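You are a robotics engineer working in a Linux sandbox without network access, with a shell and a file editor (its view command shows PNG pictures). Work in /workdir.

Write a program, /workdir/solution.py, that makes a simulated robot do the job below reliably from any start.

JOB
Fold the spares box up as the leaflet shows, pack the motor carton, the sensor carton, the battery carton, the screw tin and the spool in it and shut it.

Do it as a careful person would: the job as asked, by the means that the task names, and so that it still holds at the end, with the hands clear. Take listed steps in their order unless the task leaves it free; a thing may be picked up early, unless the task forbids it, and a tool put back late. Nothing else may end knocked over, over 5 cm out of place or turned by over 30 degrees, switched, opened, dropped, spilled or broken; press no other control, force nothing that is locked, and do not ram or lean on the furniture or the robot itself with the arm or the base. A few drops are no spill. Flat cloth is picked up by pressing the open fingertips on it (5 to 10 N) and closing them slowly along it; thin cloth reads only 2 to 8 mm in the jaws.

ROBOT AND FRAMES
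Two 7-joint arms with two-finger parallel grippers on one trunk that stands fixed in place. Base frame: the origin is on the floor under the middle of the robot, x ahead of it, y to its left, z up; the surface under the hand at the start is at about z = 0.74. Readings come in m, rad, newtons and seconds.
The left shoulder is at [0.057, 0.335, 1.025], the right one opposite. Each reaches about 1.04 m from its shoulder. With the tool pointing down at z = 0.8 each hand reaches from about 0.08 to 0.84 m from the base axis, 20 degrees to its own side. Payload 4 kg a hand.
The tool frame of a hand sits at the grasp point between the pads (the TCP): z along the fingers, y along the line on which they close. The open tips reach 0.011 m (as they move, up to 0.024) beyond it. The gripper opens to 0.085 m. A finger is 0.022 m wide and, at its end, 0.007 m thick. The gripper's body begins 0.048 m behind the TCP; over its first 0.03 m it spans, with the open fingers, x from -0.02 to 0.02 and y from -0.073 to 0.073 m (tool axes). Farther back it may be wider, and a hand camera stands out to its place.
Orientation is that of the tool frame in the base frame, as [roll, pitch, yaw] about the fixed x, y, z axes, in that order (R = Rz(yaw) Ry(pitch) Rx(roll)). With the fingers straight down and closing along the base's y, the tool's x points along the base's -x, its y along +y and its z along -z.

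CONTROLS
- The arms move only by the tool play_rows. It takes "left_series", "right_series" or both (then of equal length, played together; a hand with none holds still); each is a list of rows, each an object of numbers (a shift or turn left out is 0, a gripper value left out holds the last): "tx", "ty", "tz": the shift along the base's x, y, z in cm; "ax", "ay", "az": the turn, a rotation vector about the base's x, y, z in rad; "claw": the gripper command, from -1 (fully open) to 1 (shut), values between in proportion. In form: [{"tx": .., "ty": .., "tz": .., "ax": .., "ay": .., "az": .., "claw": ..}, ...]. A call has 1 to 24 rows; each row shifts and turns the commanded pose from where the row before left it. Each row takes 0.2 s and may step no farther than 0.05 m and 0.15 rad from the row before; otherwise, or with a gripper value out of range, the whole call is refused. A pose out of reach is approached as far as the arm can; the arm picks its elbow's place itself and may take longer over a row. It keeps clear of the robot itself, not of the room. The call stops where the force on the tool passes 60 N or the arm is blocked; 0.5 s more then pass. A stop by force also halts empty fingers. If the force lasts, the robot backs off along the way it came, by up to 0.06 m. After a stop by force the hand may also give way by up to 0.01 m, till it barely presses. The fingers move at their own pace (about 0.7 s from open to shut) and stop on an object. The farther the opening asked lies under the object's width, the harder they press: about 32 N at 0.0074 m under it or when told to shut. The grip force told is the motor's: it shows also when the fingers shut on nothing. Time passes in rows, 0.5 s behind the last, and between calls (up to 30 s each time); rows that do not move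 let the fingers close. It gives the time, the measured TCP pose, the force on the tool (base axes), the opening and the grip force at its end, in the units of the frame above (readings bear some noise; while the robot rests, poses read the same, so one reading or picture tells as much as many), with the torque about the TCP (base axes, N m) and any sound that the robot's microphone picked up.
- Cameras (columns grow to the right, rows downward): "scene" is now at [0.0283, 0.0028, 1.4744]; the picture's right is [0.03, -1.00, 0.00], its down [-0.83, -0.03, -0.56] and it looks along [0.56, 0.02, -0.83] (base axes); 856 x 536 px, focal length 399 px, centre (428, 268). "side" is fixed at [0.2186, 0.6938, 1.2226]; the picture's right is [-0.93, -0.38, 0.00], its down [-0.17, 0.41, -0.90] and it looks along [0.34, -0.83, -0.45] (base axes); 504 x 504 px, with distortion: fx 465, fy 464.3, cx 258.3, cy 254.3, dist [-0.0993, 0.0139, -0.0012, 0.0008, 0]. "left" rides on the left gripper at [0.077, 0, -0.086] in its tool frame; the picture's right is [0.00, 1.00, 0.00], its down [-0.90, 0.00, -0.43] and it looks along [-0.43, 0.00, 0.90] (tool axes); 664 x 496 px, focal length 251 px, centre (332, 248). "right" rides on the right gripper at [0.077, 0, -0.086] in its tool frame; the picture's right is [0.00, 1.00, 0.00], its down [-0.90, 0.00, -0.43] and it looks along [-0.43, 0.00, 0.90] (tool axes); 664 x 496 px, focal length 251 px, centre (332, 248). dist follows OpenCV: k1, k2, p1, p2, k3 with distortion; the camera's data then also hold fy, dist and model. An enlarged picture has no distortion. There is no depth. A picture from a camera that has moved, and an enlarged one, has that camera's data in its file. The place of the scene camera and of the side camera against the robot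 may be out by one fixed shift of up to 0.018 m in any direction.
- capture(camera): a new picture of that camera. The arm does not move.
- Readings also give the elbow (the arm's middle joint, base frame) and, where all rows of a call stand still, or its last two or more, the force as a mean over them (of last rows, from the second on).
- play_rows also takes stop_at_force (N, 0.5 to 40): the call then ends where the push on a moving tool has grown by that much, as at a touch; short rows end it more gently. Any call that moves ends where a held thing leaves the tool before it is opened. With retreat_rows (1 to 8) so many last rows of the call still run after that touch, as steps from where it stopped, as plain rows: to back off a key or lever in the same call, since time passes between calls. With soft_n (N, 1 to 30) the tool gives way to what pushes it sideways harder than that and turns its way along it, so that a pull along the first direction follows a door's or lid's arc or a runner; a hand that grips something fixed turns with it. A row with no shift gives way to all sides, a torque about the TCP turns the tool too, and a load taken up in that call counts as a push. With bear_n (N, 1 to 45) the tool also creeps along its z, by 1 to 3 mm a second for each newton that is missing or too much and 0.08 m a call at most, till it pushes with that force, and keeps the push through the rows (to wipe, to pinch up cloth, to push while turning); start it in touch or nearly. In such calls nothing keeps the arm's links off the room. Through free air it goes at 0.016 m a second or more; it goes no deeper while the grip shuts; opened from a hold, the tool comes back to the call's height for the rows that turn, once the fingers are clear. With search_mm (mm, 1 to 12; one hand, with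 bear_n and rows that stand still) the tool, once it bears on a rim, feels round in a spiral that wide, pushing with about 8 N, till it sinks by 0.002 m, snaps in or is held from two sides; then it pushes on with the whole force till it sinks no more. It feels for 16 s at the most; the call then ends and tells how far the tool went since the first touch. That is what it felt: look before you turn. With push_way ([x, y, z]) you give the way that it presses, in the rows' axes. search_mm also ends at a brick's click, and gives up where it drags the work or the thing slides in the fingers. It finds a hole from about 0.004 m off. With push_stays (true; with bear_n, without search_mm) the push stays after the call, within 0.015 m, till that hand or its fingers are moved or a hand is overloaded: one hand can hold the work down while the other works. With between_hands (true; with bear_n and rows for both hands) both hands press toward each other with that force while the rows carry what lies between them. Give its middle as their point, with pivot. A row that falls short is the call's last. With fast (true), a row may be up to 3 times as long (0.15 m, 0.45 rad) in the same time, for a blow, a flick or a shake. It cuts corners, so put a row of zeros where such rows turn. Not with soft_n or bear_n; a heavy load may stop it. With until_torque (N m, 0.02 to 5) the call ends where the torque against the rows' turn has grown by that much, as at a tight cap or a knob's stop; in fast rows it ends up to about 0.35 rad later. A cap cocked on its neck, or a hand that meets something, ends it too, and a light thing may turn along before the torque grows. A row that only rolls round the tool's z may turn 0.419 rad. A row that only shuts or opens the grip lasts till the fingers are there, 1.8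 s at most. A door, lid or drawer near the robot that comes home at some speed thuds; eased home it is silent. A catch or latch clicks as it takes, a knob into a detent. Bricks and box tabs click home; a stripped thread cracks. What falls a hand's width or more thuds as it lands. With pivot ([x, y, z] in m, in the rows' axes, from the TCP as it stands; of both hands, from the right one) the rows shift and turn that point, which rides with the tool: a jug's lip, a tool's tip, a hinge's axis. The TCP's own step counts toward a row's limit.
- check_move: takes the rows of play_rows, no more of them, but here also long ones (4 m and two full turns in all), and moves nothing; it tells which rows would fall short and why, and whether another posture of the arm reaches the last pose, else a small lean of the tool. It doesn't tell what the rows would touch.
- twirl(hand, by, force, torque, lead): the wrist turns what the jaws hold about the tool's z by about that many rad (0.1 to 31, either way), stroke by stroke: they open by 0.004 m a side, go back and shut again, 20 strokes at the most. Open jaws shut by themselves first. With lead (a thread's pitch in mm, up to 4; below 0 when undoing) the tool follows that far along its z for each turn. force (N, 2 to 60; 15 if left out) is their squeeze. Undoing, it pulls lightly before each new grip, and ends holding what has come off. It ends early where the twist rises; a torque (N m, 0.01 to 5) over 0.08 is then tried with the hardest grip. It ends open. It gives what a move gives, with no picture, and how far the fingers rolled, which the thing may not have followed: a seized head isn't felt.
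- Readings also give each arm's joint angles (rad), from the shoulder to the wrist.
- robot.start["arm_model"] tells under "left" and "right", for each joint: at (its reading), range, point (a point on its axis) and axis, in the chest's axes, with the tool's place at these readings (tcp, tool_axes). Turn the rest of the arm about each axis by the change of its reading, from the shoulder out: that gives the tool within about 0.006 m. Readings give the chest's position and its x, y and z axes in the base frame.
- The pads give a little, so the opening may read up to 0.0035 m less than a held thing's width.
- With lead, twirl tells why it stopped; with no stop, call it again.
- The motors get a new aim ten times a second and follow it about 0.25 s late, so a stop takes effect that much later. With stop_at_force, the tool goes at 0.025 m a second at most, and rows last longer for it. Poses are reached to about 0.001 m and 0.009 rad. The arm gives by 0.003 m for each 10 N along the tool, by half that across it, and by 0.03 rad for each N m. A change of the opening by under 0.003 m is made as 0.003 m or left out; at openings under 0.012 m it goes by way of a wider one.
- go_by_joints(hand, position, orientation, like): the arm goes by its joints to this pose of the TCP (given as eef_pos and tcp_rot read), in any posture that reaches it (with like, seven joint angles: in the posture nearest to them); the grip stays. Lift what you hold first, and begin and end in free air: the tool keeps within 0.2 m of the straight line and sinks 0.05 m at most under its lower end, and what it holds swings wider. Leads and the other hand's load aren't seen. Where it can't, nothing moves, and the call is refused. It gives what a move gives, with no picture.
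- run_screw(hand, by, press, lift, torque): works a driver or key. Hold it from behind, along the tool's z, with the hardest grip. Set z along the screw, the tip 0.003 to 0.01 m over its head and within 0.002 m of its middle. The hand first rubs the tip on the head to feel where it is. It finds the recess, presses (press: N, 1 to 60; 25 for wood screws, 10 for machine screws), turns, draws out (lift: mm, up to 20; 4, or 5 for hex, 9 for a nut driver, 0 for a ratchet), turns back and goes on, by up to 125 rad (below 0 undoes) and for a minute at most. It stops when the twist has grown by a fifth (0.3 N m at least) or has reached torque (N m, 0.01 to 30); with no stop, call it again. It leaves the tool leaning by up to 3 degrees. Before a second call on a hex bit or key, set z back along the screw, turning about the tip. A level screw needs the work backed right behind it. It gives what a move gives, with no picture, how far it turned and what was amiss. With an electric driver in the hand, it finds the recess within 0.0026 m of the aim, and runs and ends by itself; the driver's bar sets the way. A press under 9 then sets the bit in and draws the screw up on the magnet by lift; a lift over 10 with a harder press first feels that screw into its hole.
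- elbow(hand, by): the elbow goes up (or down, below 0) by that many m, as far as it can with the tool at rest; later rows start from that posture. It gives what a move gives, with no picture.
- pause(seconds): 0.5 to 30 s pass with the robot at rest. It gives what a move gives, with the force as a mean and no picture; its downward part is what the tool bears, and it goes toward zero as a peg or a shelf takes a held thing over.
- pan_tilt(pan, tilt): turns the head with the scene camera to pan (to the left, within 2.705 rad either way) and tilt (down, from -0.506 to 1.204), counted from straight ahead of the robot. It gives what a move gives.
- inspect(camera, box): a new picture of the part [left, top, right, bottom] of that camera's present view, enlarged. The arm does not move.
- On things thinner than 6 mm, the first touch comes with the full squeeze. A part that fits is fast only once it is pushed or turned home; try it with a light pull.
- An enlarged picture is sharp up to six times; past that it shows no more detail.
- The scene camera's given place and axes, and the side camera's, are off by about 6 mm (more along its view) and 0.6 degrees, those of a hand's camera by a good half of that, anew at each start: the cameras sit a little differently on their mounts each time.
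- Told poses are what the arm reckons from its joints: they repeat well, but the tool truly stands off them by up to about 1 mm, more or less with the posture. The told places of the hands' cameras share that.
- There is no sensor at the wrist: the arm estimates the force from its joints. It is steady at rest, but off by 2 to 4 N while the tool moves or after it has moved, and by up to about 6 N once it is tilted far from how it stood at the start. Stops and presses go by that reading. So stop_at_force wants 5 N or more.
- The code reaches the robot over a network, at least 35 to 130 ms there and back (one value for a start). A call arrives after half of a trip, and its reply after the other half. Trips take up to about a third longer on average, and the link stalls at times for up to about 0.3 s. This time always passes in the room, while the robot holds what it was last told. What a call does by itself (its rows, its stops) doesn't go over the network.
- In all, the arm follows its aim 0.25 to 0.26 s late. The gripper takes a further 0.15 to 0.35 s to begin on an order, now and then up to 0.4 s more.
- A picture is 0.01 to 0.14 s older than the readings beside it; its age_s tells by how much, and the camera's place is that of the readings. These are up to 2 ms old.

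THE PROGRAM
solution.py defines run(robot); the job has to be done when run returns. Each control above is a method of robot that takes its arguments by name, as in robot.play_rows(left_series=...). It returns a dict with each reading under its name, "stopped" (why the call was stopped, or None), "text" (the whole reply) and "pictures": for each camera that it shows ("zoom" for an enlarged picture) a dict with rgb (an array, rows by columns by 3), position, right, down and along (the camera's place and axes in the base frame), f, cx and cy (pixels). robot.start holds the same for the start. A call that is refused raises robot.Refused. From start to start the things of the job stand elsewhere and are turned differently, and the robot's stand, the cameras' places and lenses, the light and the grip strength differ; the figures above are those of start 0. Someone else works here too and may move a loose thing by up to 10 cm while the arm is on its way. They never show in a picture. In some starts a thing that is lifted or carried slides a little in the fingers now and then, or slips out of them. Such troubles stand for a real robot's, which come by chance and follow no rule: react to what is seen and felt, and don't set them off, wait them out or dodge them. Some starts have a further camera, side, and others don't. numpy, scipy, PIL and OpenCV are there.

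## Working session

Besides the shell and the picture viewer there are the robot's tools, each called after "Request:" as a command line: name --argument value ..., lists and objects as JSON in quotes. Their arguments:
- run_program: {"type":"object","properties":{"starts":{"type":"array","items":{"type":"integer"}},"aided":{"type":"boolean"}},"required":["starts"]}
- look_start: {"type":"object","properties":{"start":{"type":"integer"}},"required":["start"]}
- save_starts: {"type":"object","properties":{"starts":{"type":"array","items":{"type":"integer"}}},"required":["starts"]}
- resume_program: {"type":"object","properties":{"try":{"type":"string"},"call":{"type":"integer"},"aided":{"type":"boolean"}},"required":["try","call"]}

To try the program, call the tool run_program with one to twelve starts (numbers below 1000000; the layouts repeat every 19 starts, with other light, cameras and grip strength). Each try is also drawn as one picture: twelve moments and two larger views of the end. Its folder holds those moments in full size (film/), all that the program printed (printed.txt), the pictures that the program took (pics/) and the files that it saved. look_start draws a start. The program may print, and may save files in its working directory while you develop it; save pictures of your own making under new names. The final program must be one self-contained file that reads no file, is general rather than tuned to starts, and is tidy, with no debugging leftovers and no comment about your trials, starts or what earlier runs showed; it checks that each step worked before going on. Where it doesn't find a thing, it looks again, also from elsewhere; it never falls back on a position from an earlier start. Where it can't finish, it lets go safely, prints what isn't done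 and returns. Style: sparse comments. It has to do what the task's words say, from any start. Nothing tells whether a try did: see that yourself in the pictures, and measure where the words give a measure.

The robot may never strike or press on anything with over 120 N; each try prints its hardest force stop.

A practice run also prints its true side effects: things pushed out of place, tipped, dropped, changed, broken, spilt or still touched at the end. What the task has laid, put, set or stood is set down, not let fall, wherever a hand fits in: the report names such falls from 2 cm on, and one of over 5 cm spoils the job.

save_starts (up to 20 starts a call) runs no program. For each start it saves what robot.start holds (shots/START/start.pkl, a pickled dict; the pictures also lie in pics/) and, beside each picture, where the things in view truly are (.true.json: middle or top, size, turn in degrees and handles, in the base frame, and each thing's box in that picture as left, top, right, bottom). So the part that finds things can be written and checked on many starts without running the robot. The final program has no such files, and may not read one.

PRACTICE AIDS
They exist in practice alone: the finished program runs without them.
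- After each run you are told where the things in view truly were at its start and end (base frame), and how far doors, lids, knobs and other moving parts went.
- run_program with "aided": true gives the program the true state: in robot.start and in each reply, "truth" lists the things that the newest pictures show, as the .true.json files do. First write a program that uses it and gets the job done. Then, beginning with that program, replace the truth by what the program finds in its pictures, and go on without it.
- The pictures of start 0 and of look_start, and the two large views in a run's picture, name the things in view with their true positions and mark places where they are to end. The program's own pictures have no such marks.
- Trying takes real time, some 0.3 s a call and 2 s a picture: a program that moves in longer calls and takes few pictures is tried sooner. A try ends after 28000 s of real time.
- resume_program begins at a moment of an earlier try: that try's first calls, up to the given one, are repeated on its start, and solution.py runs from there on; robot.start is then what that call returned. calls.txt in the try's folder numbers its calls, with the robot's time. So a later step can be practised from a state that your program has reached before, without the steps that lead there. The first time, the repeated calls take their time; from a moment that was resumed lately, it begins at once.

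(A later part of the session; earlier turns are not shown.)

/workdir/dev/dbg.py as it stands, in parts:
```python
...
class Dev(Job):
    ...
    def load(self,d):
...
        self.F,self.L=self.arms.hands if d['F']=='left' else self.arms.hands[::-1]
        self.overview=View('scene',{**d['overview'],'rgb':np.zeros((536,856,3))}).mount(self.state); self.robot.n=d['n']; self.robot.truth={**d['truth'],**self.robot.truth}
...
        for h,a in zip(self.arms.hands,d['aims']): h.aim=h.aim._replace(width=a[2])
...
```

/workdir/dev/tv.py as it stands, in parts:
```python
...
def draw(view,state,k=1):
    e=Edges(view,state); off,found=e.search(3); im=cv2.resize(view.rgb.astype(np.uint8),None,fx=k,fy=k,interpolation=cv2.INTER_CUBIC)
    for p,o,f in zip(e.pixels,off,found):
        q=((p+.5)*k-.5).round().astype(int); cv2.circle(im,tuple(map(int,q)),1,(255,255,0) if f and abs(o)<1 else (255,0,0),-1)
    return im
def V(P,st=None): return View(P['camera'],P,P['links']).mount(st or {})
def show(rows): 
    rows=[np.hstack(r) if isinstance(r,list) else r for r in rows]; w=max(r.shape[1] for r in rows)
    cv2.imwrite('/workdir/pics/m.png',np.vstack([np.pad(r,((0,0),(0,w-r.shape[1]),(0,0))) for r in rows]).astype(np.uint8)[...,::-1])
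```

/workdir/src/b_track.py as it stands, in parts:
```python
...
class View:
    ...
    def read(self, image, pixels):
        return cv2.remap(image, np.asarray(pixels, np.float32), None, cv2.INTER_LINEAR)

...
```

```bash
cd /workdir && cat src/e_cell.py
```

```text
# ---------------------------------------------------------------- looking and handling

EASY_JOINTS = [-.5, .55, -1.05, 1.5, .48, 1.37, 2.55]
SQUEEZE = 3.5
Grasp = namedtuple('Grasp', 'spare hand z swing width handy')


class Cell:
    def __init__(self, robot):
        self.robot, self.arms, self.spares = robot, Arms(robot), make_spares()
        self.state, self.unsure = {}, {}
        self.F = self.L = self.overview = self.table = self.goal = None

    # ---- moving

    def world(self, points):
        axes, origin = box_frame(self.state)
        return origin + np.asarray(points, float) @ axes.T

    def pose(self, hand, tips, z, swing, width, finger=None):
        """Hand.pose in the box frame."""
        axes, _ = box_frame(self.state)
        return hand.pose(self.world(tips), axes @ z, swing + wrap(hand.swing_toward(axes[:, 0])), width,
                         None if finger is None else axes @ finger)

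    def obstacles(self, without=None):
        spares = [s.points() for s in self.spares if s is not without]
        return cKDTree(np.concatenate([self.table.points, card_points(self.state), *spares]))

    def route(self, hand, goal):
        """The lowest way that passes clear over the box and all else."""
        if not self.table:
            return hand.route(goal, 130)
        load = self.arms.grasp and self.arms.grasp.spare
        obstacles = self.obstacles(load)
        for height in range(80 if load else 110, 230, 30):
            route = hand.route(goal, height)
            if clearance(route[:-1], obstacles) > 22:
                return route
        return hand.route(goal, 230)

    def travel(self, hand, goal):
        near = norm(goal.place - hand.aim.place) < 20 and norm(difference(hand.aim, goal)[1]) < 5
        hand.go([goal] if near else self.route(hand, goal), 48)

    def lower(self, hand, goal, height=25):
        """Travels to the goal, and feels its way down the last stretch."""
        self.travel(hand, goal._replace(place=goal.place + height * Z))
        if hand.go([goal], stop_at_force=8)['stopped']:
            raise Failed('the fingers met something on their way down')

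    def feel(self, hand, goal):
        """Lowers the hand till it touches, as it should about at the goal. Tells how far above it that was."""
        self.travel(hand, goal._replace(place=goal.place + 26 * Z))
        height = hand.touch(28) - goal.place[2]
        if height > 5:
            raise Failed('the fingers met something on their way down')
        return height

    def park(self, *hands, swing=None):
        ways = {}
        for hand in hands or self.arms.hands:
            hand.settle()
            ways[hand] = self.route(hand, hand.pose(np.array([400, 420 * hand.side, 230]), -Z,
                                                    hand.swing(hand.aim) if swing is None else swing, hand.aim.width))
        self.arms.move(ways, 48)

    def unwind(self):
        """Parks both arms in their usual posture."""
        self.park(swing=0)
        for hand in self.arms.hands:
            if abs(hand.reading('joint angles') - EASY_JOINTS).max() > 1:
                self.arms.note(self.robot.go_by_joints(
                    hand=hand.name, position=hand.reading('eef_pos').tolist(),
                    orientation=hand.reading('tcp_rot').tolist(), like=EASY_JOINTS))
                hand.settle()

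    def back_off(self):
        """Lets go of all, draws the fingers out along themselves, and parks."""
        for hand in self.arms.hands:
            hand.settle()
        if self.arms.grasp:
            self.put_back()
        for hand in self.arms.hands:
            if hand.aim.width < hand.measured().width - .5:
                hand.set_width(min(OPEN, hand.measured().width + 8))
            if hand.tips()[2] < 200:
                hand.go([hand.shifted(-50 * hand.aim.axes[:, 2])], 20)
        self.unwind()

    def recover(self):
        self.back_off()
        if self.table:
            self.track(self.unsure)

    def let_go(self):
        for way_out in (self.back_off, lambda: self.arms.grasp and self.release(250), self.back_off):
            try:
                way_out()
            except (Failed, self.robot.Refused) as trouble:
                print(f'letting go: {trouble}')

    # ---- looking

    def capture(self, camera):
        self.arms.wait(.5)
        picture = self.robot.capture(camera=camera)['pictures'][camera]
        return View(camera, picture, self.arms.links() if camera == 'scene' else ()).mount(self.state)

    def zoom(self, points, margin=0):
        pixels = self.overview.mount(self.state).project(np.reshape(points, (-1, 3)))
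        box = np.clip([pixels.min(0) - margin, pixels.max(0) + margin], 0, self.overview.size).astype(int)
        picture = self.robot.inspect(camera='scene', box=box.ravel().tolist())['pictures']['zoom']
        return View('scene', picture, self.arms.links()).mount(self.state)

    def survey(self):
        self.unwind()
        self.arms.note(self.robot.pan_tilt(pan=0, tilt=1.0))
        self.overview = self.capture('scene')
        self.state = find_box(self.overview.mount({}), dict.fromkeys(CREASES, 0.), range(0, 360, 3))
        self.F, self.L = self.arms.hands[::-1] if box_frame(self.state)[0][1, 1] > 0 else self.arms.hands
        scene, views = self.zoom(card_points(self.state), 12), []
        x, y, _ = np.clip(self.world(65 * Y), [410, -80, 0], [500, 80, 0])
        for hand in self.arms.hands:
            for dx, dy, z, swing in ((-90, 100, 170, 0), (0, -40, 150, 90), (60, 120, 190, 180), (0, 220, 160, 270)):
                self.travel(hand, hand.pose(np.array([x + dx, y + dy * hand.side, z]), -Z, swing, OPEN))
                views.append(self.capture(hand.name))
            self.park(hand, swing=0)
        self.state = calibrate(scene, views, self.state)
        if agreement([scene, *views], self.state) < .5:
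            raise Failed('the pictures of the blank do not agree')
        self.find(self.spares)
        self.table = Table(self.capture('scene'), box_shapes(self.state) + [s.points() for s in self.spares])

    def refine(self, state, unsure, held):
        sure = [n for n in PANELS if n not in with_children(unsure)]
        extremes = [{**state, **{n: angles[i] for n, angles in unsure.items()}} for i in (0, -1)]
        view = self.zoom(np.concatenate([card_points(s) for s in extremes]), 10)
        state = fit([view], state, dict(x=4, y=4, yaw=1) if held else dict(x=10, y=10, yaw=3), (18, 10, 6, 3), sure)
        for name, angles in unsure.items():
            state = scan([view], state, [{name: a} for a in angles])
        state = fit([view], state, {**dict(x=2, y=2, yaw=.7), **dict.fromkeys(unsure, 3)}, (4, 3, 2))
        return agreement([view], state), state

    def track(self, unsure=(), held=False):
        """Finds the box anew, and for each unsure crease the best of its listed angles."""
        score, state = self.refine(self.state, dict(unsure), held)
        if score < .5 and not held:
            self.park()
            guess = find_box(self.capture('scene'), self.state, self.state['yaw'] + np.arange(-60, 61, 3))
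            score, state = max((score, state), self.refine(guess, dict(unsure), held), key=lambda o: o[0])
        if score < .33:
            raise Failed('the box is not where it was')
        self.state = state

    def look_down(self, middle):
        hand = min(self.arms.hands, key=lambda h: norm(h.shoulder - middle))
        way = (hand.shoulder - middle) * [1, 1, 0]
        far = ramp(norm(way), 450, 600)
        tips = middle + unit(way) * max(norm(way) - 700, 30 + 60 * far) + 110 * Z
        hand.go(self.route(hand, hand.pose(tips, lean(way, 20 * far), hand.swing_toward(-way), OPEN))[:-1], 48)
        view = self.capture(hand.name)
        self.park(hand)
        return view

    def searches(self, spares):
        """Views with the middles of their parts of the table: first where the spares were, then all over."""
        tiles = [np.array([x, y, 0.]) for x in (680, 400) for y in (0, 270, -270)]
        for middle in [s.place * [1, 1, 0] for s in spares if s.place is not None]:
            yield self.look_down(middle), middle
        for middle in tiles:
            yield self.zoom(middle + grid([-180, 180], [-180, 180], 0)), middle
        for middle in tiles:
            yield self.look_down(middle), middle

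    def find(self, spares):
        known = [s for s in spares if s.place is not None]
        view = self.zoom([s.place + grid([-130, 130], [-130, 130], 0) for s in known]) if known else None
        missing = [s for s in spares if s not in known or not any(self.spot(s, view, s.place, span, .5)
                                                                  for span in (4, 105))]
        for view, middle in self.searches(missing) if missing else ():
            missing = [s for s in missing if not self.spot(s, view, middle, 150, .52)]
            if not missing:
                break
        if missing:
            raise Failed(f'the {missing[0].name} is not in view')

    def spot(self, spare, view, middle, span, least):
        match = spare.match(view, middle, span)
        if match.score > least:
            _, spare.place, spare.yaw, spare.lie = match
            spare.place[2] = 2 * CARD * (norm(card_points(self.state) - spare.place).min() < 10)
        return match.score > least

    # ---- picking and placing

    def grasp_pose(self, grasp, place, gap):
        tips = place + Z * (3.5 + 11 * norm(grasp.z[:2])) + grasp.z * [1, 1, 0] * grasp.spare.lie.height / 3
        return grasp.hand.pose(tips, grasp.z, grasp.swing, grasp.width)._replace(width=grasp.width + gap)

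    def grasps(self, spare):
        """A handy grasp is one with which the spare can go into the box."""
        for hand in self.arms.hands:
            inward = (hand.shoulder - spare.place) * [1, 1, 0]
            for angle in range(0, 360, 30 if spare.lie.round else 90):
                way = turn(Z * (spare.yaw + angle)) @ X
                swing, width = hand.swing_toward(way), spare.lie.length if angle % 180 else spare.lie.width
                for pitch in (0, 5, 10, 15, 20, 30, 40) if -15 < swing < 300 else ():
                    z = lean(inward if pitch < 20 else way * (way @ inward), pitch)
                    yield Grasp(spare, hand, z, swing, width, pitch <= 20 and width == spare.lie.width)

    def plan_grasp(self, spare):
        obstacles, options = self.obstacles(spare), []
        for grasp in self.grasps(spare):
            pose = self.grasp_pose(grasp, spare.place, 12)
            poses = [pose._replace(place=pose.place + Z * z) for z in (0, 35, 75)]
            room = clearance(poses, obstacles)
            if room > -1 and all(map(grasp.hand.reaches, poses)):
                slant = 12 * norm(grasp.z[:2]) + 30 * abs(pose.axes[2, 1])
                options.append((min(room, 12) + 8 * grasp.handy - slant - abs(grasp.swing) / 100
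                                - norm(spare.place - grasp.hand.shoulder) / 100, grasp))
        return max(options, key=lambda o: o[0])[1] if options else None

    def pick(self, spare):
        for _ in range(3):
            grasp, place, yaw = self.plan_grasp(spare), spare.place, spare.yaw
            if not grasp:
                raise Failed(f'the fingers cannot get at the {spare.name}')
            hand, pose = grasp.hand, self.grasp_pose(grasp, place, 12)
            self.travel(hand, pose._replace(place=pose.place + 70 * Z))
            view, height = self.capture(hand.name), spare.lie.height
            if self.spot(spare, view, place, 8, .4) and spare.lie.height == height:
                break
            self.park(hand)
            if not self.spot(spare, view, place, 110, .5):
                raise Failed(f'the {spare.name} is not under the hand')
        else:
            raise Failed(f'the {spare.name} does not stay put')
        grasp = grasp._replace(swing=grasp.swing + hand.side * wrap(spare.yaw - yaw, 180))
        pose = self.grasp_pose(grasp, spare.place, 12)
        hand.go([pose._replace(place=pose.place + Z * z) for z in (70, 26)])
        if hand.go([pose], stop_at_force=8)['stopped']:
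            raise Failed(f'the fingers met something beside the {spare.name}')
        hand.set_width(grasp.width - SQUEEZE)
        if abs(hand.measured().width - grasp.width + 1.5) > 3 or not hand.holds():
            raise Failed(f'the {spare.name} is not in the fingers')
        self.arms.grasp = grasp

    def put(self, place, swing=None):
        """Sets the held spare down with its middle at 'place'; the hand pitches as it did in picking it."""
        grasp = self.arms.grasp
        spare, hand = grasp.spare, grasp.hand
        pitch = np.degrees(np.arcsin(-grasp.z @ hand.heading(grasp.swing)))
        swing = grasp.swing if swing is None else swing + 180 * (pitch < -8)
        grasp = grasp._replace(swing=swing, z=lean(hand.heading(swing), pitch))
        goal = self.grasp_pose(grasp, place, -SQUEEZE)
        self.travel(hand, goal._replace(place=goal.place + 62 * Z))
        seen = spare.match(self.capture(hand.name), place + 62 * Z, 25)
        if not hand.holds():
            raise Failed(f'the {spare.name} slipped out')
        if seen.score > .35:
            error = 0 if spare.lie.round else wrap(hand.swing_toward(turn(Z * seen.yaw) @ X) - swing, 90)
            goal = self.grasp_pose(grasp._replace(swing=swing - error), 2 * place + 62 * Z - seen.place, -SQUEEZE)
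        hand.go([goal._replace(place=goal.place + Z * z) for z in (62, 28)])
        self.release(36)
        spare.place = place
        if not self.spot(spare, self.capture(hand.name), place, 25, .35):
            spare.fallen = True
            raise Failed(f'the {spare.name} is not where it was put')

    def release(self, depth):
        hand, width = self.arms.grasp.hand, self.arms.grasp.width
        hand.touch(depth, 5)
        hand.go([hand.shifted(.7 * Z)])
        self.arms.grasp = None
        hand.set_width(width + 6)
        hand.go([hand.shifted(-25 * hand.aim.axes[:, 2]), hand.shifted(85 * Z)])

    def put_back(self):
        spare, hand = self.arms.grasp[:2]
        if hand.holds():
            self.put(spare.place)
        else:
            self.arms.grasp, spare.fallen, spare.place = None, True, hand.tips() * [1, 1, 0]
```

```bash
cd /workdir && cat src/f_job.py src/g_run.py
```

```text
# ---------------------------------------------------------------- the job

def on_face(angle, along, off=CARD):
    """Outward distance from the crease, and height, of a point on the outer face of a panel raised by that angle."""
    return along * cos(angle) + off * sin(angle), CARD + along * sin(angle) - off * cos(angle)


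def between(start, goal, share):
    return {**start, **{k: start[k] + share * (goal[k] - start[k]) for k in POSE}}


def within(flat, x0, x1, y0, y1):
    return (flat[..., 0] > x0) & (flat[..., 0] < x1) & (flat[..., 1] > y0) & (flat[..., 1] < y1)


class Job(Cell):

    # ---- making room

    def in_the_way(self, goal, points):
        """Which points lie where the blank slides to its goal, or where the fingers work there."""
        flat = in_box(goal, points)
        needed = within(flat, -185, 0, -62, -8) | within(flat, -172, 0, 185, 245) | within(flat, -45, 45, -265, 360)
        for share in np.linspace(0, 1, 7):
            needed |= blank_distance(between(self.state, goal, share), points) < (8 if share else 2)
        return needed

    def working_pose(self):
        yaw = self.state['yaw'] - wrap(self.state['yaw'], 180)
        taken, options = GRID[self.table.taken][::3], []
        for shift in range(-80, 121, 10):
            goal = {**self.state, 'x': max(self.table.edge + 170, 425), 'y': (60 + shift) * self.F.side, 'yaw': yaw}
            flat = in_box(goal, taken)
            crowded = within(flat, -165, 165, -200, 330) | within(flat, -65, 65, -310, 400)
            seams = (goal['y'] - self.table.seams) * self.F.side
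            on_seam = ((abs(seams + 180) < 22) | (abs(seams - 310) < 20)).any()
            moves = sum(self.in_the_way(goal, s.points()).any() for s in self.spares)
            options.append((abs(shift) + 5 * crowded.sum() + 60 * on_seam + 25 * moves, goal))
        return min(options, key=lambda o: o[0])[1]

    def set_aside(self):
        spare, hand = self.arms.grasp[:2]
        blocked = self.table.taken | ~self.table.top | self.in_the_way(self.goal, GRID)
        blocked |= silhouette(self.overview, box_shapes(self.state) + [s.points() for s in self.spares if s is not spare])
        room = np.minimum(free_distance(blocked), 60)
        room -= 10 * (abs(GRID[0, :, 1, None] - self.table.seams) < 35).any(1)
        span = norm((GRID - hand.shoulder)[..., :2])
        score = room - norm(GRID - spare.place) / 40 - 100 * (abs(span - 500) > 180)
        self.put(GRID[np.unravel_index(score.argmax(), score.shape)])
        self.park(hand)

    def drag(self, goal):
        spots = {self.F: (0, -15, 4), self.L: (0, 200, 4)}
        for hand, spot in spots.items():
            self.feel(hand, hand.pose(self.world(spot), lean(Y * hand.side, 10), 0, 0))
        self.arms.move({hand: [hand.aim] * 5 for hand in spots}, bear_n=12, push_way=[0, 0, -1])
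        starts = {hand: hand.aim for hand in spots}
        origin, ways = self.world(0 * Z), {hand: [] for hand in spots}
        count = int(max(norm(box_frame(goal)[1] - origin) / 6, abs(goal['yaw'] - self.state['yaw']))) + 2
        for share in np.linspace(0, 1, count):
            state = between(self.state, goal, share)
            twist = turn(Z * (state['yaw'] - self.state['yaw']))
            for hand, start in starts.items():
                tips = box_frame(state)[1] + twist @ (start.place + reach(0) * start.axes[:, 2] - origin)
                ways[hand].append(Pose(tips - reach(0) * start.axes[:, 2], start.axes, 0))
        for hand, way in ways.items():
            way.append(way[-1]._replace(place=way[-1].place + 6 * unit(way[-1].place - way[0].place)))
        self.arms.move(ways, bear_n=12, push_way=[0, 0, -1])
        self.arms.move({hand: [hand.shifted(30 * Z)] for hand in spots})
        self.state = between(self.state, goal, .6)
        self.track()

    def make_room(self):
        """Slides the box square in front of the robot, and sets aside the spares that lie too near."""
        self.track()
        self.find(self.spares)
        self.goal = self.goal or self.working_pose()
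        for attempt in range(8):
            slack = 1 + attempt / 6 if attempt else 2
            placed = all(abs(self.state[k] - self.goal[k]) < limit * slack for k, limit in zip(POSE, (5, 10, 2)))
            if placed and attempt:
                self.park()
            for spare in self.spares if placed or not attempt else ():
                if self.in_the_way(self.state if placed else self.goal, spare.points()).any():
                    self.pick(spare)
                    self.set_aside()
            if placed:
                return
            self.drag(between(self.state, self.goal, 1.4 if attempt else 1.1))
        raise Failed('the box does not slide into place')

    # ---- folding

    def hold(self, hand, spot, force, preload=0 * X, angle=30):
        """Presses the box to the table, and braces against the other hand's push."""
        z = lean(Y if hand is self.L else -Y, angle)
        if abs(spot[0]) > 65:
            self.travel(hand, self.pose(hand, (.8 * spot[0], spot[1], 30), z, 0, 0))
        self.feel(hand, self.pose(hand, (*spot[:2], 5), z, 0, 0))
        hand.bear(force, box_frame(self.state)[0] @ preload)
        self.track(held=True)

    def nose(self, hand, root, out, swing):
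        """Poses of the open hand that put its outer pad's end at a distance out from the root and at a height."""
        return lambda s, h, angle=3: self.pose(hand, root + out * s + Z * h, lean(out, angle), swing, OPEN, out)

    def lift_edge(self, hand, nose, length, push):
        """The pad's friction lifts the edge of a panel that lies flat on the table."""
        table = self.feel(hand, nose(length + 8, 0))
        way = [nose(length - 1 - push * k, table - 1) for k in (0, .5, 1)]
        way += [nose((length - push + 1) * cos(a) - 2, table + 1 + (length - 7) * sin(a))
                for a in (5, 12, 20, 28, 36, 44, 52)]
        hand.go(way)
        self.arms.wait(2)
        hand.go([nose(length + 12, length - 10)])

    def crease(self, name, along, length, fold, least):
        """Bends a panel well past the angle at which it is to rest, for the card springs back."""
        panel = PANELS[name]
        out, on_floor = panel.outward, panel.parent == 'floor'
        hand, holder = (self.F, self.L) if on_floor else (self.L, self.F)
        nose = self.nose(hand, (panel.hinge + along) * [1, 1, 0], out, 0 if name == 'flap' else 270)
        self.make_room()
        self.unsure = {name: range(0, 112, 4)}
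        self.hold(holder, (0, 45) if on_floor else (0, 145), 36, 6 * out)
        if self.state[name] < 14:
            self.lift_edge(hand, nose, length, 14 if on_floor else 11)
            self.track({name: range(0, 40, 4)}, held=True)
            if self.state[name] < 10:
                raise Failed(f'the {name} did not lift')
        else:
            self.travel(hand, nose(length + 12, length))
        start, radius = max(self.state[name], 18), .7 * length
        way = [nose(length * cos(a), max(4, length * sin(a) + CARD + radius - length))
               for a in np.linspace(min(start, 80), 85, 7)]
        arc = [nose(*on_face(a, radius)) for a in np.linspace(95, fold, 8)]
        hand.go([nose(length + 12, max(4, length * sin(start) - 12))] + way + arc, 12)
        self.arms.wait(10)
        hand.go(arc[::-2] + [nose(length - 5, radius), nose(length, 100)], 15)
        holder.rise(20)
        self.park()
        self.track(self.unsure)
        if self.state[name] < least:
            raise Failed(f'the {name} rests at {self.state[name]:.0f} degrees')

    def fold_ear(self, name):
        """The half-open fingers push the ear round and then slide over it and its wall."""
        hand, holder = (self.F, self.L) if name.startswith('front') else (self.L, self.F)
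        out, along, near = X * SIGNS[name[-1]], PANELS[name].outward, name[-1] == '+'
        self.make_room()
        self.unsure = {name: range(-20, 112, 4)}
        self.hold(holder, 79 * out - 16 * along, 20, angle=12)

        def fork(a, b, width=32):
            z = unit(lean(-X, 5 * near) - along * np.interp(b, (65, 102), (.45, 0)))
            return self.pose(hand, out * a + along * b + 12 * Z, z, 270, width, -out)

        self.lower(hand, fork(122 + 8 * near, 108, 14), 15)
        hand.go([fork(*p) for p in ((106, 108, 14), (95, 108, 24), (77, 102), (69, 88), (68, 65), (68, 45))], 10)
        self.arms.wait(8)
        hand.go([fork(68, 70), fork(70, 100)], 10)
        hand.rise(80)
        holder.rise(20)
        self.park()
        self.track(self.unsure)
        if self.state[name] < 70:
            raise Failed(f'the {name} rests at {self.state[name]:.0f} degrees')

    def raise_front(self):
        hand = self.F
        nose = self.nose(hand, -END * Y, -Y, 0)
        self.make_room()
        self.unsure = {'front': range(0, 72, 4), 'top': range(0, 100, 5)}
        self.hold(self.L, (0, 30), 36, -6 * Y)
        if self.state['front'] + self.state['top'] < 12:
            self.lift_edge(hand, self.nose(hand, -(END + WALL + 3) * Y, -Y, 0), TOP + INNER - 3, 13)
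            self.track({'top': range(0, 60, 4)}, held=True)
        way = [nose(113, 40, 45)] + [nose(s, h, 45) for s, h in ((113, 7), (73, 7), (61, 8), (51, 9), (43, 11))]
        way += [nose(*on_face(a, 40), b) for a, b in ((25, 42), (40, 36), (55, 30), (70, 25), (85, 22), (95, 20))]
        hand.go(way[:2])
        hand.go(way[2:], 7)
        self.arms.wait(6)
        hand.go([nose(18, 40, 20), nose(38, 35, 20), nose(58, 40, 20), nose(75, 130, 25)], 15)
        self.track(self.unsure, held=True)
        if self.state['front'] < 35:
            raise Failed('the front wall did not rise')

    def lock_front(self):
        """One hand rolls the inner wall over and holds it; the other presses the wall's top till the tabs click."""
        hand, other, standing = self.F, self.L, self.state['front'] > 82

        def fork(s, h, width, angle):
            return self.pose(hand, (35, -s, h), lean(-Y, angle), 0, width, Y)

        self.unsure = {'front': range(40, 96, 5)}
        if standing:
            self.lower(hand, fork(60, 16, 26, 0), 50)
        else:
            self.arms.clicks = 0
            self.travel(hand, fork(152, 68, 60, 25))
            hand.go([fork(*k) for k in ((115, 74, 60, 25), (90, 81, 60, 25), (66, 80, 60, 25), (48, 69, 60, 25),
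                                        (40, 51, 58, 25))], 7)
            for k in ((41, 41, 45, 22), (48, 29, 34, 17), (56, 22, 24, 10), (62, 19, 16, 4), (68, 17, 9, 0)):
                hand.go([fork(*k)] * 2, 7)
        loose, tight = fork(56.5, 16, 22, 0), fork(73.2, 16, 0, 0)
        hand.go([tight] * 2)
        self.arms.wait(2)
        hand.go([loose] * 3)
        self.state.update(front=90, top=50, inner=110)
        other.rise(70)
        other.go(other.route(self.pose(other, (-58, -72, 75), lean((-1, 2, 0), 33), 270, 0), 90), 48)
        other.touch(28)
        other.bear(34, 4 * box_frame(self.state)[0][:, 1])
        self.arms.wait(4)
        for force in (34, 38, 40, 40, 41):
            hand.go([tight] * 3)
            other.bear(6)
            other.bear(force)
            if self.arms.clicks < 2:
                hand.go([fork(66, 16, 15, 0)] * 3)
                self.arms.wait(3)
            if self.arms.clicks >= 2:
                break
        other.rise(50)
        hand.go([fork(60, 16, 26, 0)] * 3 + [fork(60, 80, 26, 0)])
        self.state.update({n: 89.3 for n in CREASES if n.startswith(('side', 'front'))}, top=89, inner=90)
        self.park(swing=0)
        self.track(self.unsure)
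        if self.state['front'] < 82 or self.arms.clicks < 2 and not standing:
            raise Failed('the front wall did not lock')

    def pull_wing(self):
        """A pull at a wing breaks the back wall's crease rather than the lid's."""
        hand, start, slope = self.L, self.state['back'], np.tan(np.radians(self.state['wing-'] - 90))

        def pinch(back, lid, width, away=0):
            twist = turn(X * (back + lid))
            z = twist @ unit(lean(Y, 30) + cos(30) * slope * -X)
            s, h = on_face(back, WALL, 0)
            tips = np.array([0, END + s, h]) + twist @ [11 * slope - LID_SIDE, 90, 11] - z * away
            return self.pose(hand, tips, z, 270, 0)._replace(width=width)

        self.travel(hand, pinch(start, 0, 30, 70))
        hand.go([pinch(start, 0, 30)])
        hand.set_width(0)
        if hand.measured().width < .5:
            raise Failed('the wing is not in the fingers')
        hand.go([pinch(back, lid, 0) for back, lid in ((10, 0), (20, -2), (35, -4), (50, -6), (62, -8))], 8)
        self.arms.wait(7)
        hand.go([pinch(back, lid, 0) for back, lid in ((50, -4), (40, -2), (33, 0))], 10)
        hand.set_width(30)
        hand.go([pinch(33, 0, 30, 70)])
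        self.track({'back': range(0, 50, 3)}, held=True)
        if self.state['back'] < 14:
            raise Failed('the back wall did not lift')

    def raise_back(self):
        hand = self.L
        self.make_room()
        self.unsure = {'back': range(0, 70, 3), 'wing-': range(84, 110, 4)}
        self.hold(self.F, (25, 25), 30, angle=24)
        if self.state['back'] < 14:
            self.pull_wing()
        nose = self.nose(hand, END * Y, Y, 0)
        self.travel(hand, nose(208, 120, 45))
        hand.go([nose(203, 22, 45), nose(175, 22, 45)])
        hand.go([nose(*on_face(a, r), b) for a, r, b in ((14, 170, 45), (25, 168, 45), (40, 166, 45), (55, 164, 42),
                                                         (70, 160, 38), (85, 155, 33), (95, 150, 30))], 15)
        self.arms.wait(10)
        hand.go([nose(*on_face(a, r), b) for a, r, b in ((80, 158, 35), (65, 164, 40), (50, 168, 45), (42, 172, 45),
                                                         (40, 215, 45))], 20)
        self.state['back'] = 42
        self.F.rise(20)
        hand.rise(100)
        self.park(swing=0)
        self.track(self.unsure)
        if self.state['back'] < 30:
            raise Failed('the back wall did not rise')

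    # ---- packing and shutting

    def packed(self, spare):
        return within(in_box(self.state, spare.points()), -SIDE - 2, SIDE + 2, -END, END + 2).all()

    def pack(self, spare):
        self.track()
        self.find([spare])
        if self.packed(spare) and not self.plan_grasp(spare):
            return
        self.pick(spare)
        if not self.arms.grasp.handy:
            self.set_aside()
            self.pick(spare)
        hand, width = self.arms.grasp.hand, self.arms.grasp.hand.aim.width
        swing = wrap(hand.swing_toward(box_frame(self.state)[0][:, 0]))
        if within(in_box(self.state, spare.place), -600, -100, 70, 600):
            beside_lid = self.world([-150, 35, 80])
            self.travel(hand, hand.pose(beside_lid, lean((hand.shoulder - beside_lid) * [1, 1, 0], 15), swing, width))
        self.put(self.world(spare.slot), swing)
        self.park(hand)
        if not self.packed(spare):
            raise Failed(f'the {spare.name} is not in the box')

    def check_contents(self):
        self.track()
        self.find(self.spares)
        for spare in self.spares:
            if not self.packed(spare):
                self.pack(spare)

    def shut(self):
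        F, L = self.F, self.L
        self.track()
        self.unsure = {'back': range(30, 96, 5), 'lid': range(0, 96, 5), 'flap': range(50, 96, 5)}

        def stop(y, h, angle):
            z = lean(-Y, angle)
            return self.pose(F, np.array([0, y, h]) - 11 * np.cross(X, z), z, 270, OPEN)

        def fork(s, h, angle, width):
            z = lean(Y, angle)
            return self.pose(L, np.array([0, s, h]) + 3.5 * np.cross(X, z), z, 0, width, -Y)

        def pushing(angle, along, off=4.5):
            s, h = on_face(angle, along, off)
            return fork(END + s, h, 55, 0)

        def on_lid(angle, along, width=OPEN):
            s, h = on_face(90 + angle, along, 4.5)
            return fork(END + s, WALL + h, min(55, np.degrees(np.arccos((2 - s) / 88.5))), width)

        self.travel(F, stop(-90, 38, 35))
        F.go([stop(-78.5, 38, 35)], 7)
        if self.state['lid'] < 20:
            self.travel(L, pushing(35, 215, 20))
            L.go([pushing(35, 170, 15)])
            L.go([pushing(*k) for k in ((50, 168), (62, 163), (75, 155), (85, 145), (95, 135))], 15)
            L.go([on_lid(15, 80, w) for w in np.linspace(0, OPEN, 12)], 15)
            L.go([on_lid(*k) for k in ((28, 75), (40, 72), (50, 72))], 6)
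        else:
            self.travel(L, on_lid(50, 72)._replace(place=on_lid(50, 72).place + 110 * box_frame(self.state)[0][:, 1]))
            L.go([on_lid(50, 72)], 8)
        self.state.update(back=85, lid=50)
        L.go([on_lid(60, 74), on_lid(72, 76)], 6)
        F.go([stop(-100, 40, 30), stop(-110, 84, 25)], 15)
        F.go([stop(y, h, 22) for y, h in ((-90, 84), (-78, 77), (-67, 72), (-56, 70))], 4)
        self.arms.move({L: [on_lid(76, 77), on_lid(80, 79)], F: [stop(-57, 67, 22), stop(-60, 66, 22)]}, 2.5)
        F.go([stop(-75, 68, 22), stop(-100, 68, 25)], 10)
        jammed = L.go([on_lid(85, 81), on_lid(90, 82), on_lid(92, 82)], 3, stop_at_force=14)['stopped']
        self.arms.wait(1 if jammed else 10)
        L.go([L.shifted(box_frame(self.state)[0] @ [0, 3, 10])], 4)
        L.rise(70)
        self.state.update(back=88, lid=92, flap=88)
        self.park(swing=0)
        self.arms.wait(5)
        self.track(self.unsure)
        if self.state['back'] + self.state['lid'] < 174:
            raise Failed('the lid did not stay shut')

    def steps(self):
        yield 'find the blank and the spares', self.survey
        yield 'make room', self.make_room
        for s, where in zip('-+', ('far', 'near')):
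            yield f'fold the {where} side wall', partial(self.crease, 'side' + s, -35 * Y, WALL, 154, 76)
        for name in ('front ear', 'back ear'):
            for s, where in zip('-+', ('far', 'near')):
                yield f'fold the {where} {name}', partial(self.fold_ear, name + s)
        yield 'raise the front wall', self.raise_front
        yield 'lock the front wall', self.lock_front
        yield 'fold the flap', partial(self.crease, 'flap', 20 * X, FLAP, 105, 48)
        for s, where in zip('+-', ('near', 'far')):
            yield f'fold the {where} wing', partial(self.crease, 'wing' + s, 222 * Y, WING, 172, 92)
        yield 'raise the back wall', self.raise_back
        for spare in self.spares:
            yield f'pack the {spare.name}', partial(self.pack, spare)
        yield 'check the contents', self.check_contents
        yield 'shut the lid', self.shut
def attempt(job, name, step):
    for number in range(5):
        try:
            if number:
                job.recover()
            step()
            return True
        except (Failed, job.robot.Refused) as trouble:
            print(f'{name}: {trouble}')
    return False


def run(robot):
    job = Job(robot)
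    steps = list(job.steps())
    while steps and attempt(job, *steps[0]):
        steps.pop(0)
    if steps:
        job.let_go()
        print('not done:', ', '.join(name for name, _ in steps))
```

```bash
cd /workdir && cat build.py dev/dbg.py dev/ed.py dev/tv.py dev/tt.py
```

```text
import sys,glob,pickle,base64,zlib
o=dict(resume='',last='99',verbose='{}',tries='1',save='1',final='0',extra='',split='0',snap=''); o.update(a.split('=',1) for a in sys.argv[1:])
src=''.join(open(f).read() for f in sorted(glob.glob('/workdir/src/[a-f]_*.py')))
if o['final']=='1': src+=open('/workdir/src/g_run.py').read()
else:
    blob=''
    if o['resume']:
        run,i=o['resume'].split(':'); raw=open(f'/workdir/runs/{run}/state{int(i):02d}.pkl','rb').read(); blob=base64.b64encode(zlib.compress(raw)).decode(); print('resume',run,'call',pickle.loads(raw)['n'])
    src+=f"RESUME={blob!r}\nLAST={o['last']}\nVERBOSE={o['verbose']}\nTRIES={o['tries']}\nSAVE={o['save']}\nSPLIT={o['split']}\nSNAP={o['snap']!r}\n"+open('/workdir/dev/dbg.py').read()+(open(o['extra']).read() if o['extra'] else '')
open('/workdir/solution.py','w').write(src); compile(src,'solution.py','exec')
import pickle, time, base64, zlib, traceback
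np.set_printoptions(suppress=True, precision=1, linewidth=200)
NAMES={'front wall':'front','wall top':'top','inner wall':'inner','back wall':'back','lid':'lid','lid flap':'flap'}
for a,s in(('right','+'),('left','-')): NAMES.update({a+' side':'side'+s,a+' front ear':'front ear'+s,a+' back ear':'back ear'+s,a+' lid wing':'wing'+s})
def short(n): return ''.join(w[:2 if ' ' not in n else 1] for w in n.rstrip('+-').split())+(n[-1] if n[-1] in '+-' else '')
class Spy:
    def __init__(s,robot,n=0): s.r=robot; s.start=robot.start; s.Refused=robot.Refused; s.n=n; s.truth={}; s.fresh=set(); s.take(robot.start); s.verbose=False; s.J=None
    def take(s,r):
        if r.get('truth'): s.fresh={t['name'] for t in r['truth']}; s.truth.update({t['name']:t for t in r['truth']})
    def __getattr__(s,k):
        f=getattr(s.r,k)
        def g(**kw):
            ser=[q for q in kw if q.endswith('_series')]
            if s.verbose and SPLIT and ser and len(kw)==len(ser) and len(kw[ser[0]])>SPLIT and max(abs(r.get(c,0)) for r in kw[ser[0]] for c in('tx','ty','tz'))<2.01 and max(abs(r.get('tz',0))+abs(r.get('ty',0)) for r in kw[ser[0]])>0 and s.J.arms.slow:
                text=''
                for i in range(0,len(kw[ser[0]]),SPLIT):
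                    r=g(**{q:kw[q][i:i+SPLIT] for q in ser}); text+=r['text']+'\n'
                    if r['stopped'] or 'short by' in r['text']: break
                return {**r,'text':text,'stopped':r['stopped'] and re.sub(r'row (\d+)',lambda m:'row %d'%(int(m[1])+i),r['stopped'])}
            r=f(**kw); s.n+=1; s.take(r)
            extra=[l for l in r['text'].split('\n') if l.startswith(('heard','stopped')) and 'stop_at_force' not in kw or 'short by' in l or 'leant' in l or 'left the' in l]
            if extra: print('  !!',s.n,[e[:170] for e in extra])
            if s.verbose and k in('play_rows','pause'):
                J=s.J; J.arms.reply=r; A=box_frame(J.state)[0]; T=s.true()
                print('   .',s.n,*['%s %s w%.0f %s'%(H,in_box(J.state,h.tips()).round().astype(int),h.measured().width,(h.reading('force')@A).round().astype(int)) for H,h in(('F',J.F),('L',J.L))],' '.join('%s=%.0f'%(short(n),T[n]) for n in s.verbose if n in T),'box %.0f %.0f'%tuple(in_box(J.state,np.array([T['x'],T['y'],0]))[:2]) if 'x' in T else '')
                if SNAP and k=='play_rows':
                    cam=SNAP if SNAP in s.start['pictures'] else 'scene'; v=J.overview if cam=='scene' else View(cam,s.start['pictures'][cam]) if cam in s.start['pictures'] else None
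                    px=v.project(J.world([0,0,30])[None])[0]; q=v.f*190/norm(J.world([0,0,30])-v.place)
                    z=s.r.inspect(camera=cam,box=[int(px[0]-q),int(px[1]-q*.63),int(px[0]+q),int(px[1]+q*.63)]); s.n+=1; s.take(z); cv2.imwrite('v%04d.png'%(s.n-1),z['pictures']['zoom']['rgb'][...,::-1])
            return r
        return g
    def true(s,fresh=False):
        T={}
        if 'spares box' not in s.truth: return T
        b=s.truth['spares box']; mir=cos(b['yaw'])>0
        T=dict(x=b['centre'][0]*1000,y=b['centre'][1]*1000,yaw=b['yaw'])
        for n,t in s.truth.items():
            if n[11:] in NAMES and 'now' in t and (n in s.fresh or not fresh):
                k=NAMES[n[11:]]
                if mir and k[-1] in '+-': k=k[:-1]+'+-'[k[-1]=='+']
                T[k]=t['now']
        return T
def pack_view(v): return dict(camera=v.camera,links=v.links,rgb=v.rgb.astype(np.uint8),position=(v.told_place+TABLE)/1000,right=v.told_axes[:,0],down=v.told_axes[:,1],along=v.told_axes[:,2],f=v.f,cx=v.centre[0]+.5,cy=v.centre[1]+.5)
_move=Arms.move
def move(self,ways,step=40,**o): self.slow=step<30; return _move(self,ways,step,**o)
Arms.move=move
class Dev(Job):
    def zoom(self,*a,**k): self.last_view=super().zoom(*a,**k); return self.last_view
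    def refine(self,before,unsure,held):
        sc,s=super().refine(before,unsure,held); T=self.robot.true(); Fr=self.robot.true(True)
        if unsure or sc<.5 or T and max(abs(s['x']-T['x']),abs(s['y']-T['y']))>2 or norm([s['x']-before['x'],s['y']-before['y']])>8:
            print(' T',self.robot.n,'%.0f %.0f %.1f'%(s['x'],s['y'],s['yaw']),'e %.1f %.1f %.1f'%(s['x']-T['x'],s['y']-T['y'],wrap(s['yaw']-T['yaw'])) if T else '','a%.2f'%sc,' '.join('%s=%.0f(%s%.0f)'%(short(n),s[n],'' if n in Fr else '~',T.get(n,-99)) for n in unsure))
        if SAVE: pickle.dump(dict(view=pack_view(self.last_view),before=before,after=s,unsure=unsure,truth=T,fresh=Fr),open('t%04d.pkl'%self.robot.n,'wb'))
        return sc,s
    def spot(self,spare,view,middle,span,least):
        got=[]; m=spare.match; spare.match=lambda *a:(got.append(m(*a)),got[-1])[1]
        try: r=super().spot(spare,view,middle,span,least)
        finally: del spare.match
        score,place,yaw,lie=got[0]; t=self.robot.truth.get(spare.name); err=(place-np.array(t['centre'])*1000)[:2] if t else np.zeros(2)
        if (score<.58 or norm(err)>3) and (r or span<150 or norm(err)<5): print(' S',self.robot.n,spare.name[:6],view.camera,span,'%.2f'%score,place.round().astype(int),'lie',spare.lies.index(lie),'e',err,'%.0f'%(0 if lie.round or not t else wrap(yaw-t['yaw'],180)))
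        if SAVE and score<.55 and span<150: pickle.dump(dict(view=pack_view(view),state=self.state,name=spare.name,middle=middle,span=span,truth=t),open('s%04d.pkl'%self.robot.n,'wb'))
        return r
    def dump(self,i):
        d=dict(i=i,n=self.robot.n,state=self.state,table=self.table.__dict__,F=self.F.name,overview={**pack_view(self.overview),'rgb':None},spares=[(s.place,s.yaw,0,s.lies.index(s.lie),s.fallen) for s in self.spares],aims=[tuple(h.aim) for h in self.arms.hands],truth=self.robot.truth,extra={k:v for k,v in self.__dict__.items() if k in('goal','unsure')})
        pickle.dump(d,open('state%02d.pkl'%i,'wb'))
    def load(self,d):
        self.state=d['state']; self.table=Table.__new__(Table); self.table.__dict__=d['table']; self.__dict__.update(d['extra'])
        self.F,self.L=self.arms.hands if d['F']=='left' else self.arms.hands[::-1]
        self.overview=View('scene',{**d['overview'],'rgb':np.zeros((536,856,3))}).mount(self.state); self.robot.n=d['n']; self.robot.truth={**d['truth'],**self.robot.truth}
        for s,k in zip(self.spares,d['spares']): s.place,s.yaw,_,n,s.fallen=(*k,0,False)[:5]; s.lie=s.lies[n]
        for h,a in zip(self.arms.hands,d['aims']): h.aim=h.aim._replace(width=a[2])
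def run(robot):
    robot=Spy(robot); J=robot.J=Dev(robot); first=0; failed=False; J.fails=[]
    if RESUME: d=pickle.loads(zlib.decompress(base64.b64decode(RESUME))); J.load(d); first=d['i']
    for i,(name,step) in enumerate(J.steps()):
        if i<first: continue
        if i>LAST: break
        if i: J.dump(i)
        print('#',i,name[-12:],robot.n)
        robot.verbose=VERBOSE.get(i,False)
        if not attempt(J,name,step): failed=True; break
    else: i+=1
    if J.table and not failed: J.dump(i)
    print('END',i,'call',robot.n,' '.join('%s=%.0f'%(short(n),v) for n,v in robot.true().items()),*J.fails,sep=' | ' if 0 else ' ')
def attempt(J,name,step):
    for k in range(TRIES):
        try:
            if k: J.recover()
            step(); return True
        except (Failed,J.robot.Refused) as e:
            print('FAILED',J.robot.n,name,':',str(e)[:200]); J.fails.append('%d %s: %s'%(J.robot.n,name,str(e)[:70]))
def edit(p):
    global s,path
    path='/workdir/'+p; s=open(path).read()
def rep(a,b):
    global s
    assert s.count(a)==1,(a,s.count(a)); s=s.replace(a,b); open(path,'w').write(s)
def span(a,b,new):
    global s
    i=s.index(a); j=s.index(b,i) if b else len(s); s=s[:i]+new+s[j:]; open(path,'w').write(s)
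import pickle,glob,sys,time,os
exec(''.join(open(f).read() for f in sorted(glob.glob('/workdir/src/[a-f]_*.py'))))
np.set_printoptions(suppress=True,precision=2,linewidth=200)
def draw(view,state,k=1):
    e=Edges(view,state); off,found=e.search(3); im=cv2.resize(view.rgb.astype(np.uint8),None,fx=k,fy=k,interpolation=cv2.INTER_CUBIC)
    for p,o,f in zip(e.pixels,off,found):
        q=((p+.5)*k-.5).round().astype(int); cv2.circle(im,tuple(map(int,q)),1,(255,255,0) if f and abs(o)<1 else (255,0,0),-1)
    return im
def V(P,st=None): return View(P['camera'],P,P['links']).mount(st or {})
def show(rows): 
    rows=[np.hstack(r) if isinstance(r,list) else r for r in rows]; w=max(r.shape[1] for r in rows)
    cv2.imwrite('/workdir/pics/m.png',np.vstack([np.pad(r,((0,0),(0,w-r.shape[1]),(0,0))) for r in rows]).astype(np.uint8)[...,::-1])
exec(open('/workdir/dev/tv.py').read())
ims=[]
for f in sys.argv[2:]:
    d=pickle.load(open(f'/workdir/runs/{sys.argv[1]}/t{int(f):04d}.pkl','rb')); v=V(d['view'],d['after'])
    ims.append(draw(v,d['after'])); print(f,{k:(round(d['after'][k],1),round(d['truth'].get(k,-99),1)) for k in [*POSE,*CREASES]})
show([ims[i:i+2] for i in range(0,len(ims),2)])
```

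```bash
cd /workdir && nproc && ls runs | tail -30 && ls runs/05[3-5]*/t*.pkl | wc -l && du -sh runs && df -h /workdir | tail -1
```

```text
2
040_start0
040_start6
041_start6
042_start6
043_start6
044_start6
045_start6
046_start6
047_start6
048_start6
049_start6
050_start6
051_start6
052_start6
053_start0
053_start1
053_start2
053_start3
054_start11
054_start13
054_start16
054_start4
054_start5
054_start8
055_start1
055_start11
055_start14
055_start2
055_start3
055_start7
449
2.5G	runs
/dev/vda        252G  4.0G   78G   5% /
```

```bash
cd /workdir && python3 dev/tt.py 055_start1 201 && python3 - <<'E'
exec(open('/workdir/dev/tv.py').read())
ims=[]
for r,n in (('055_start1',201),('055_start11',209),('055_start7',152),('055_start2',171)):
    d=pickle.load(open(f'/workdir/runs/{r}/t{n:04d}.pkl','rb')); v=V(d['view'],d['after'])
    name=list(d['unsure'])[0]
    st={**d['after'],name:d['truth'][name]}
    im=draw(v,st)
    ims.append(im)
    print(r,name,d['truth'][name],im.shape)
show([ims[:2],ims[2:]])
E
```

```text
201 {'x': (np.float64(423.1), 423.0), 'y': (np.float64(-28.6), -28.0), 'yaw': (np.float64(-0.4), 0.0), 'front': (0.0, 0.0), 'top': (0.0, -0.0), 'inner': (0.0, -0.0), 'back': (0.0, -0.0), 'lid': (0.0, -0.0), 'flap': (0.0, 0.0), 'side+': (np.float64(86.7), 83.9), 'front ear+': (np.float64(88.3), 87.4), 'back ear+': (np.float64(1.3), 88.1), 'wing+': (0.0, 0.0), 'side-': (np.float64(84.2), 80.6), 'front ear-': (np.float64(87.7), 87.0), 'back ear-': (np.float64(87.7), 88.2), 'wing-': (0.0, 0.0)}
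055_start1 back ear+ 88.1 (536, 856, 3)
055_start11 back ear+ 88.5 (536, 856, 3)
055_start7 front ear+ 88.1 (536, 856, 3)
055_start2 back ear+ 88.0 (536, 856, 3)
```

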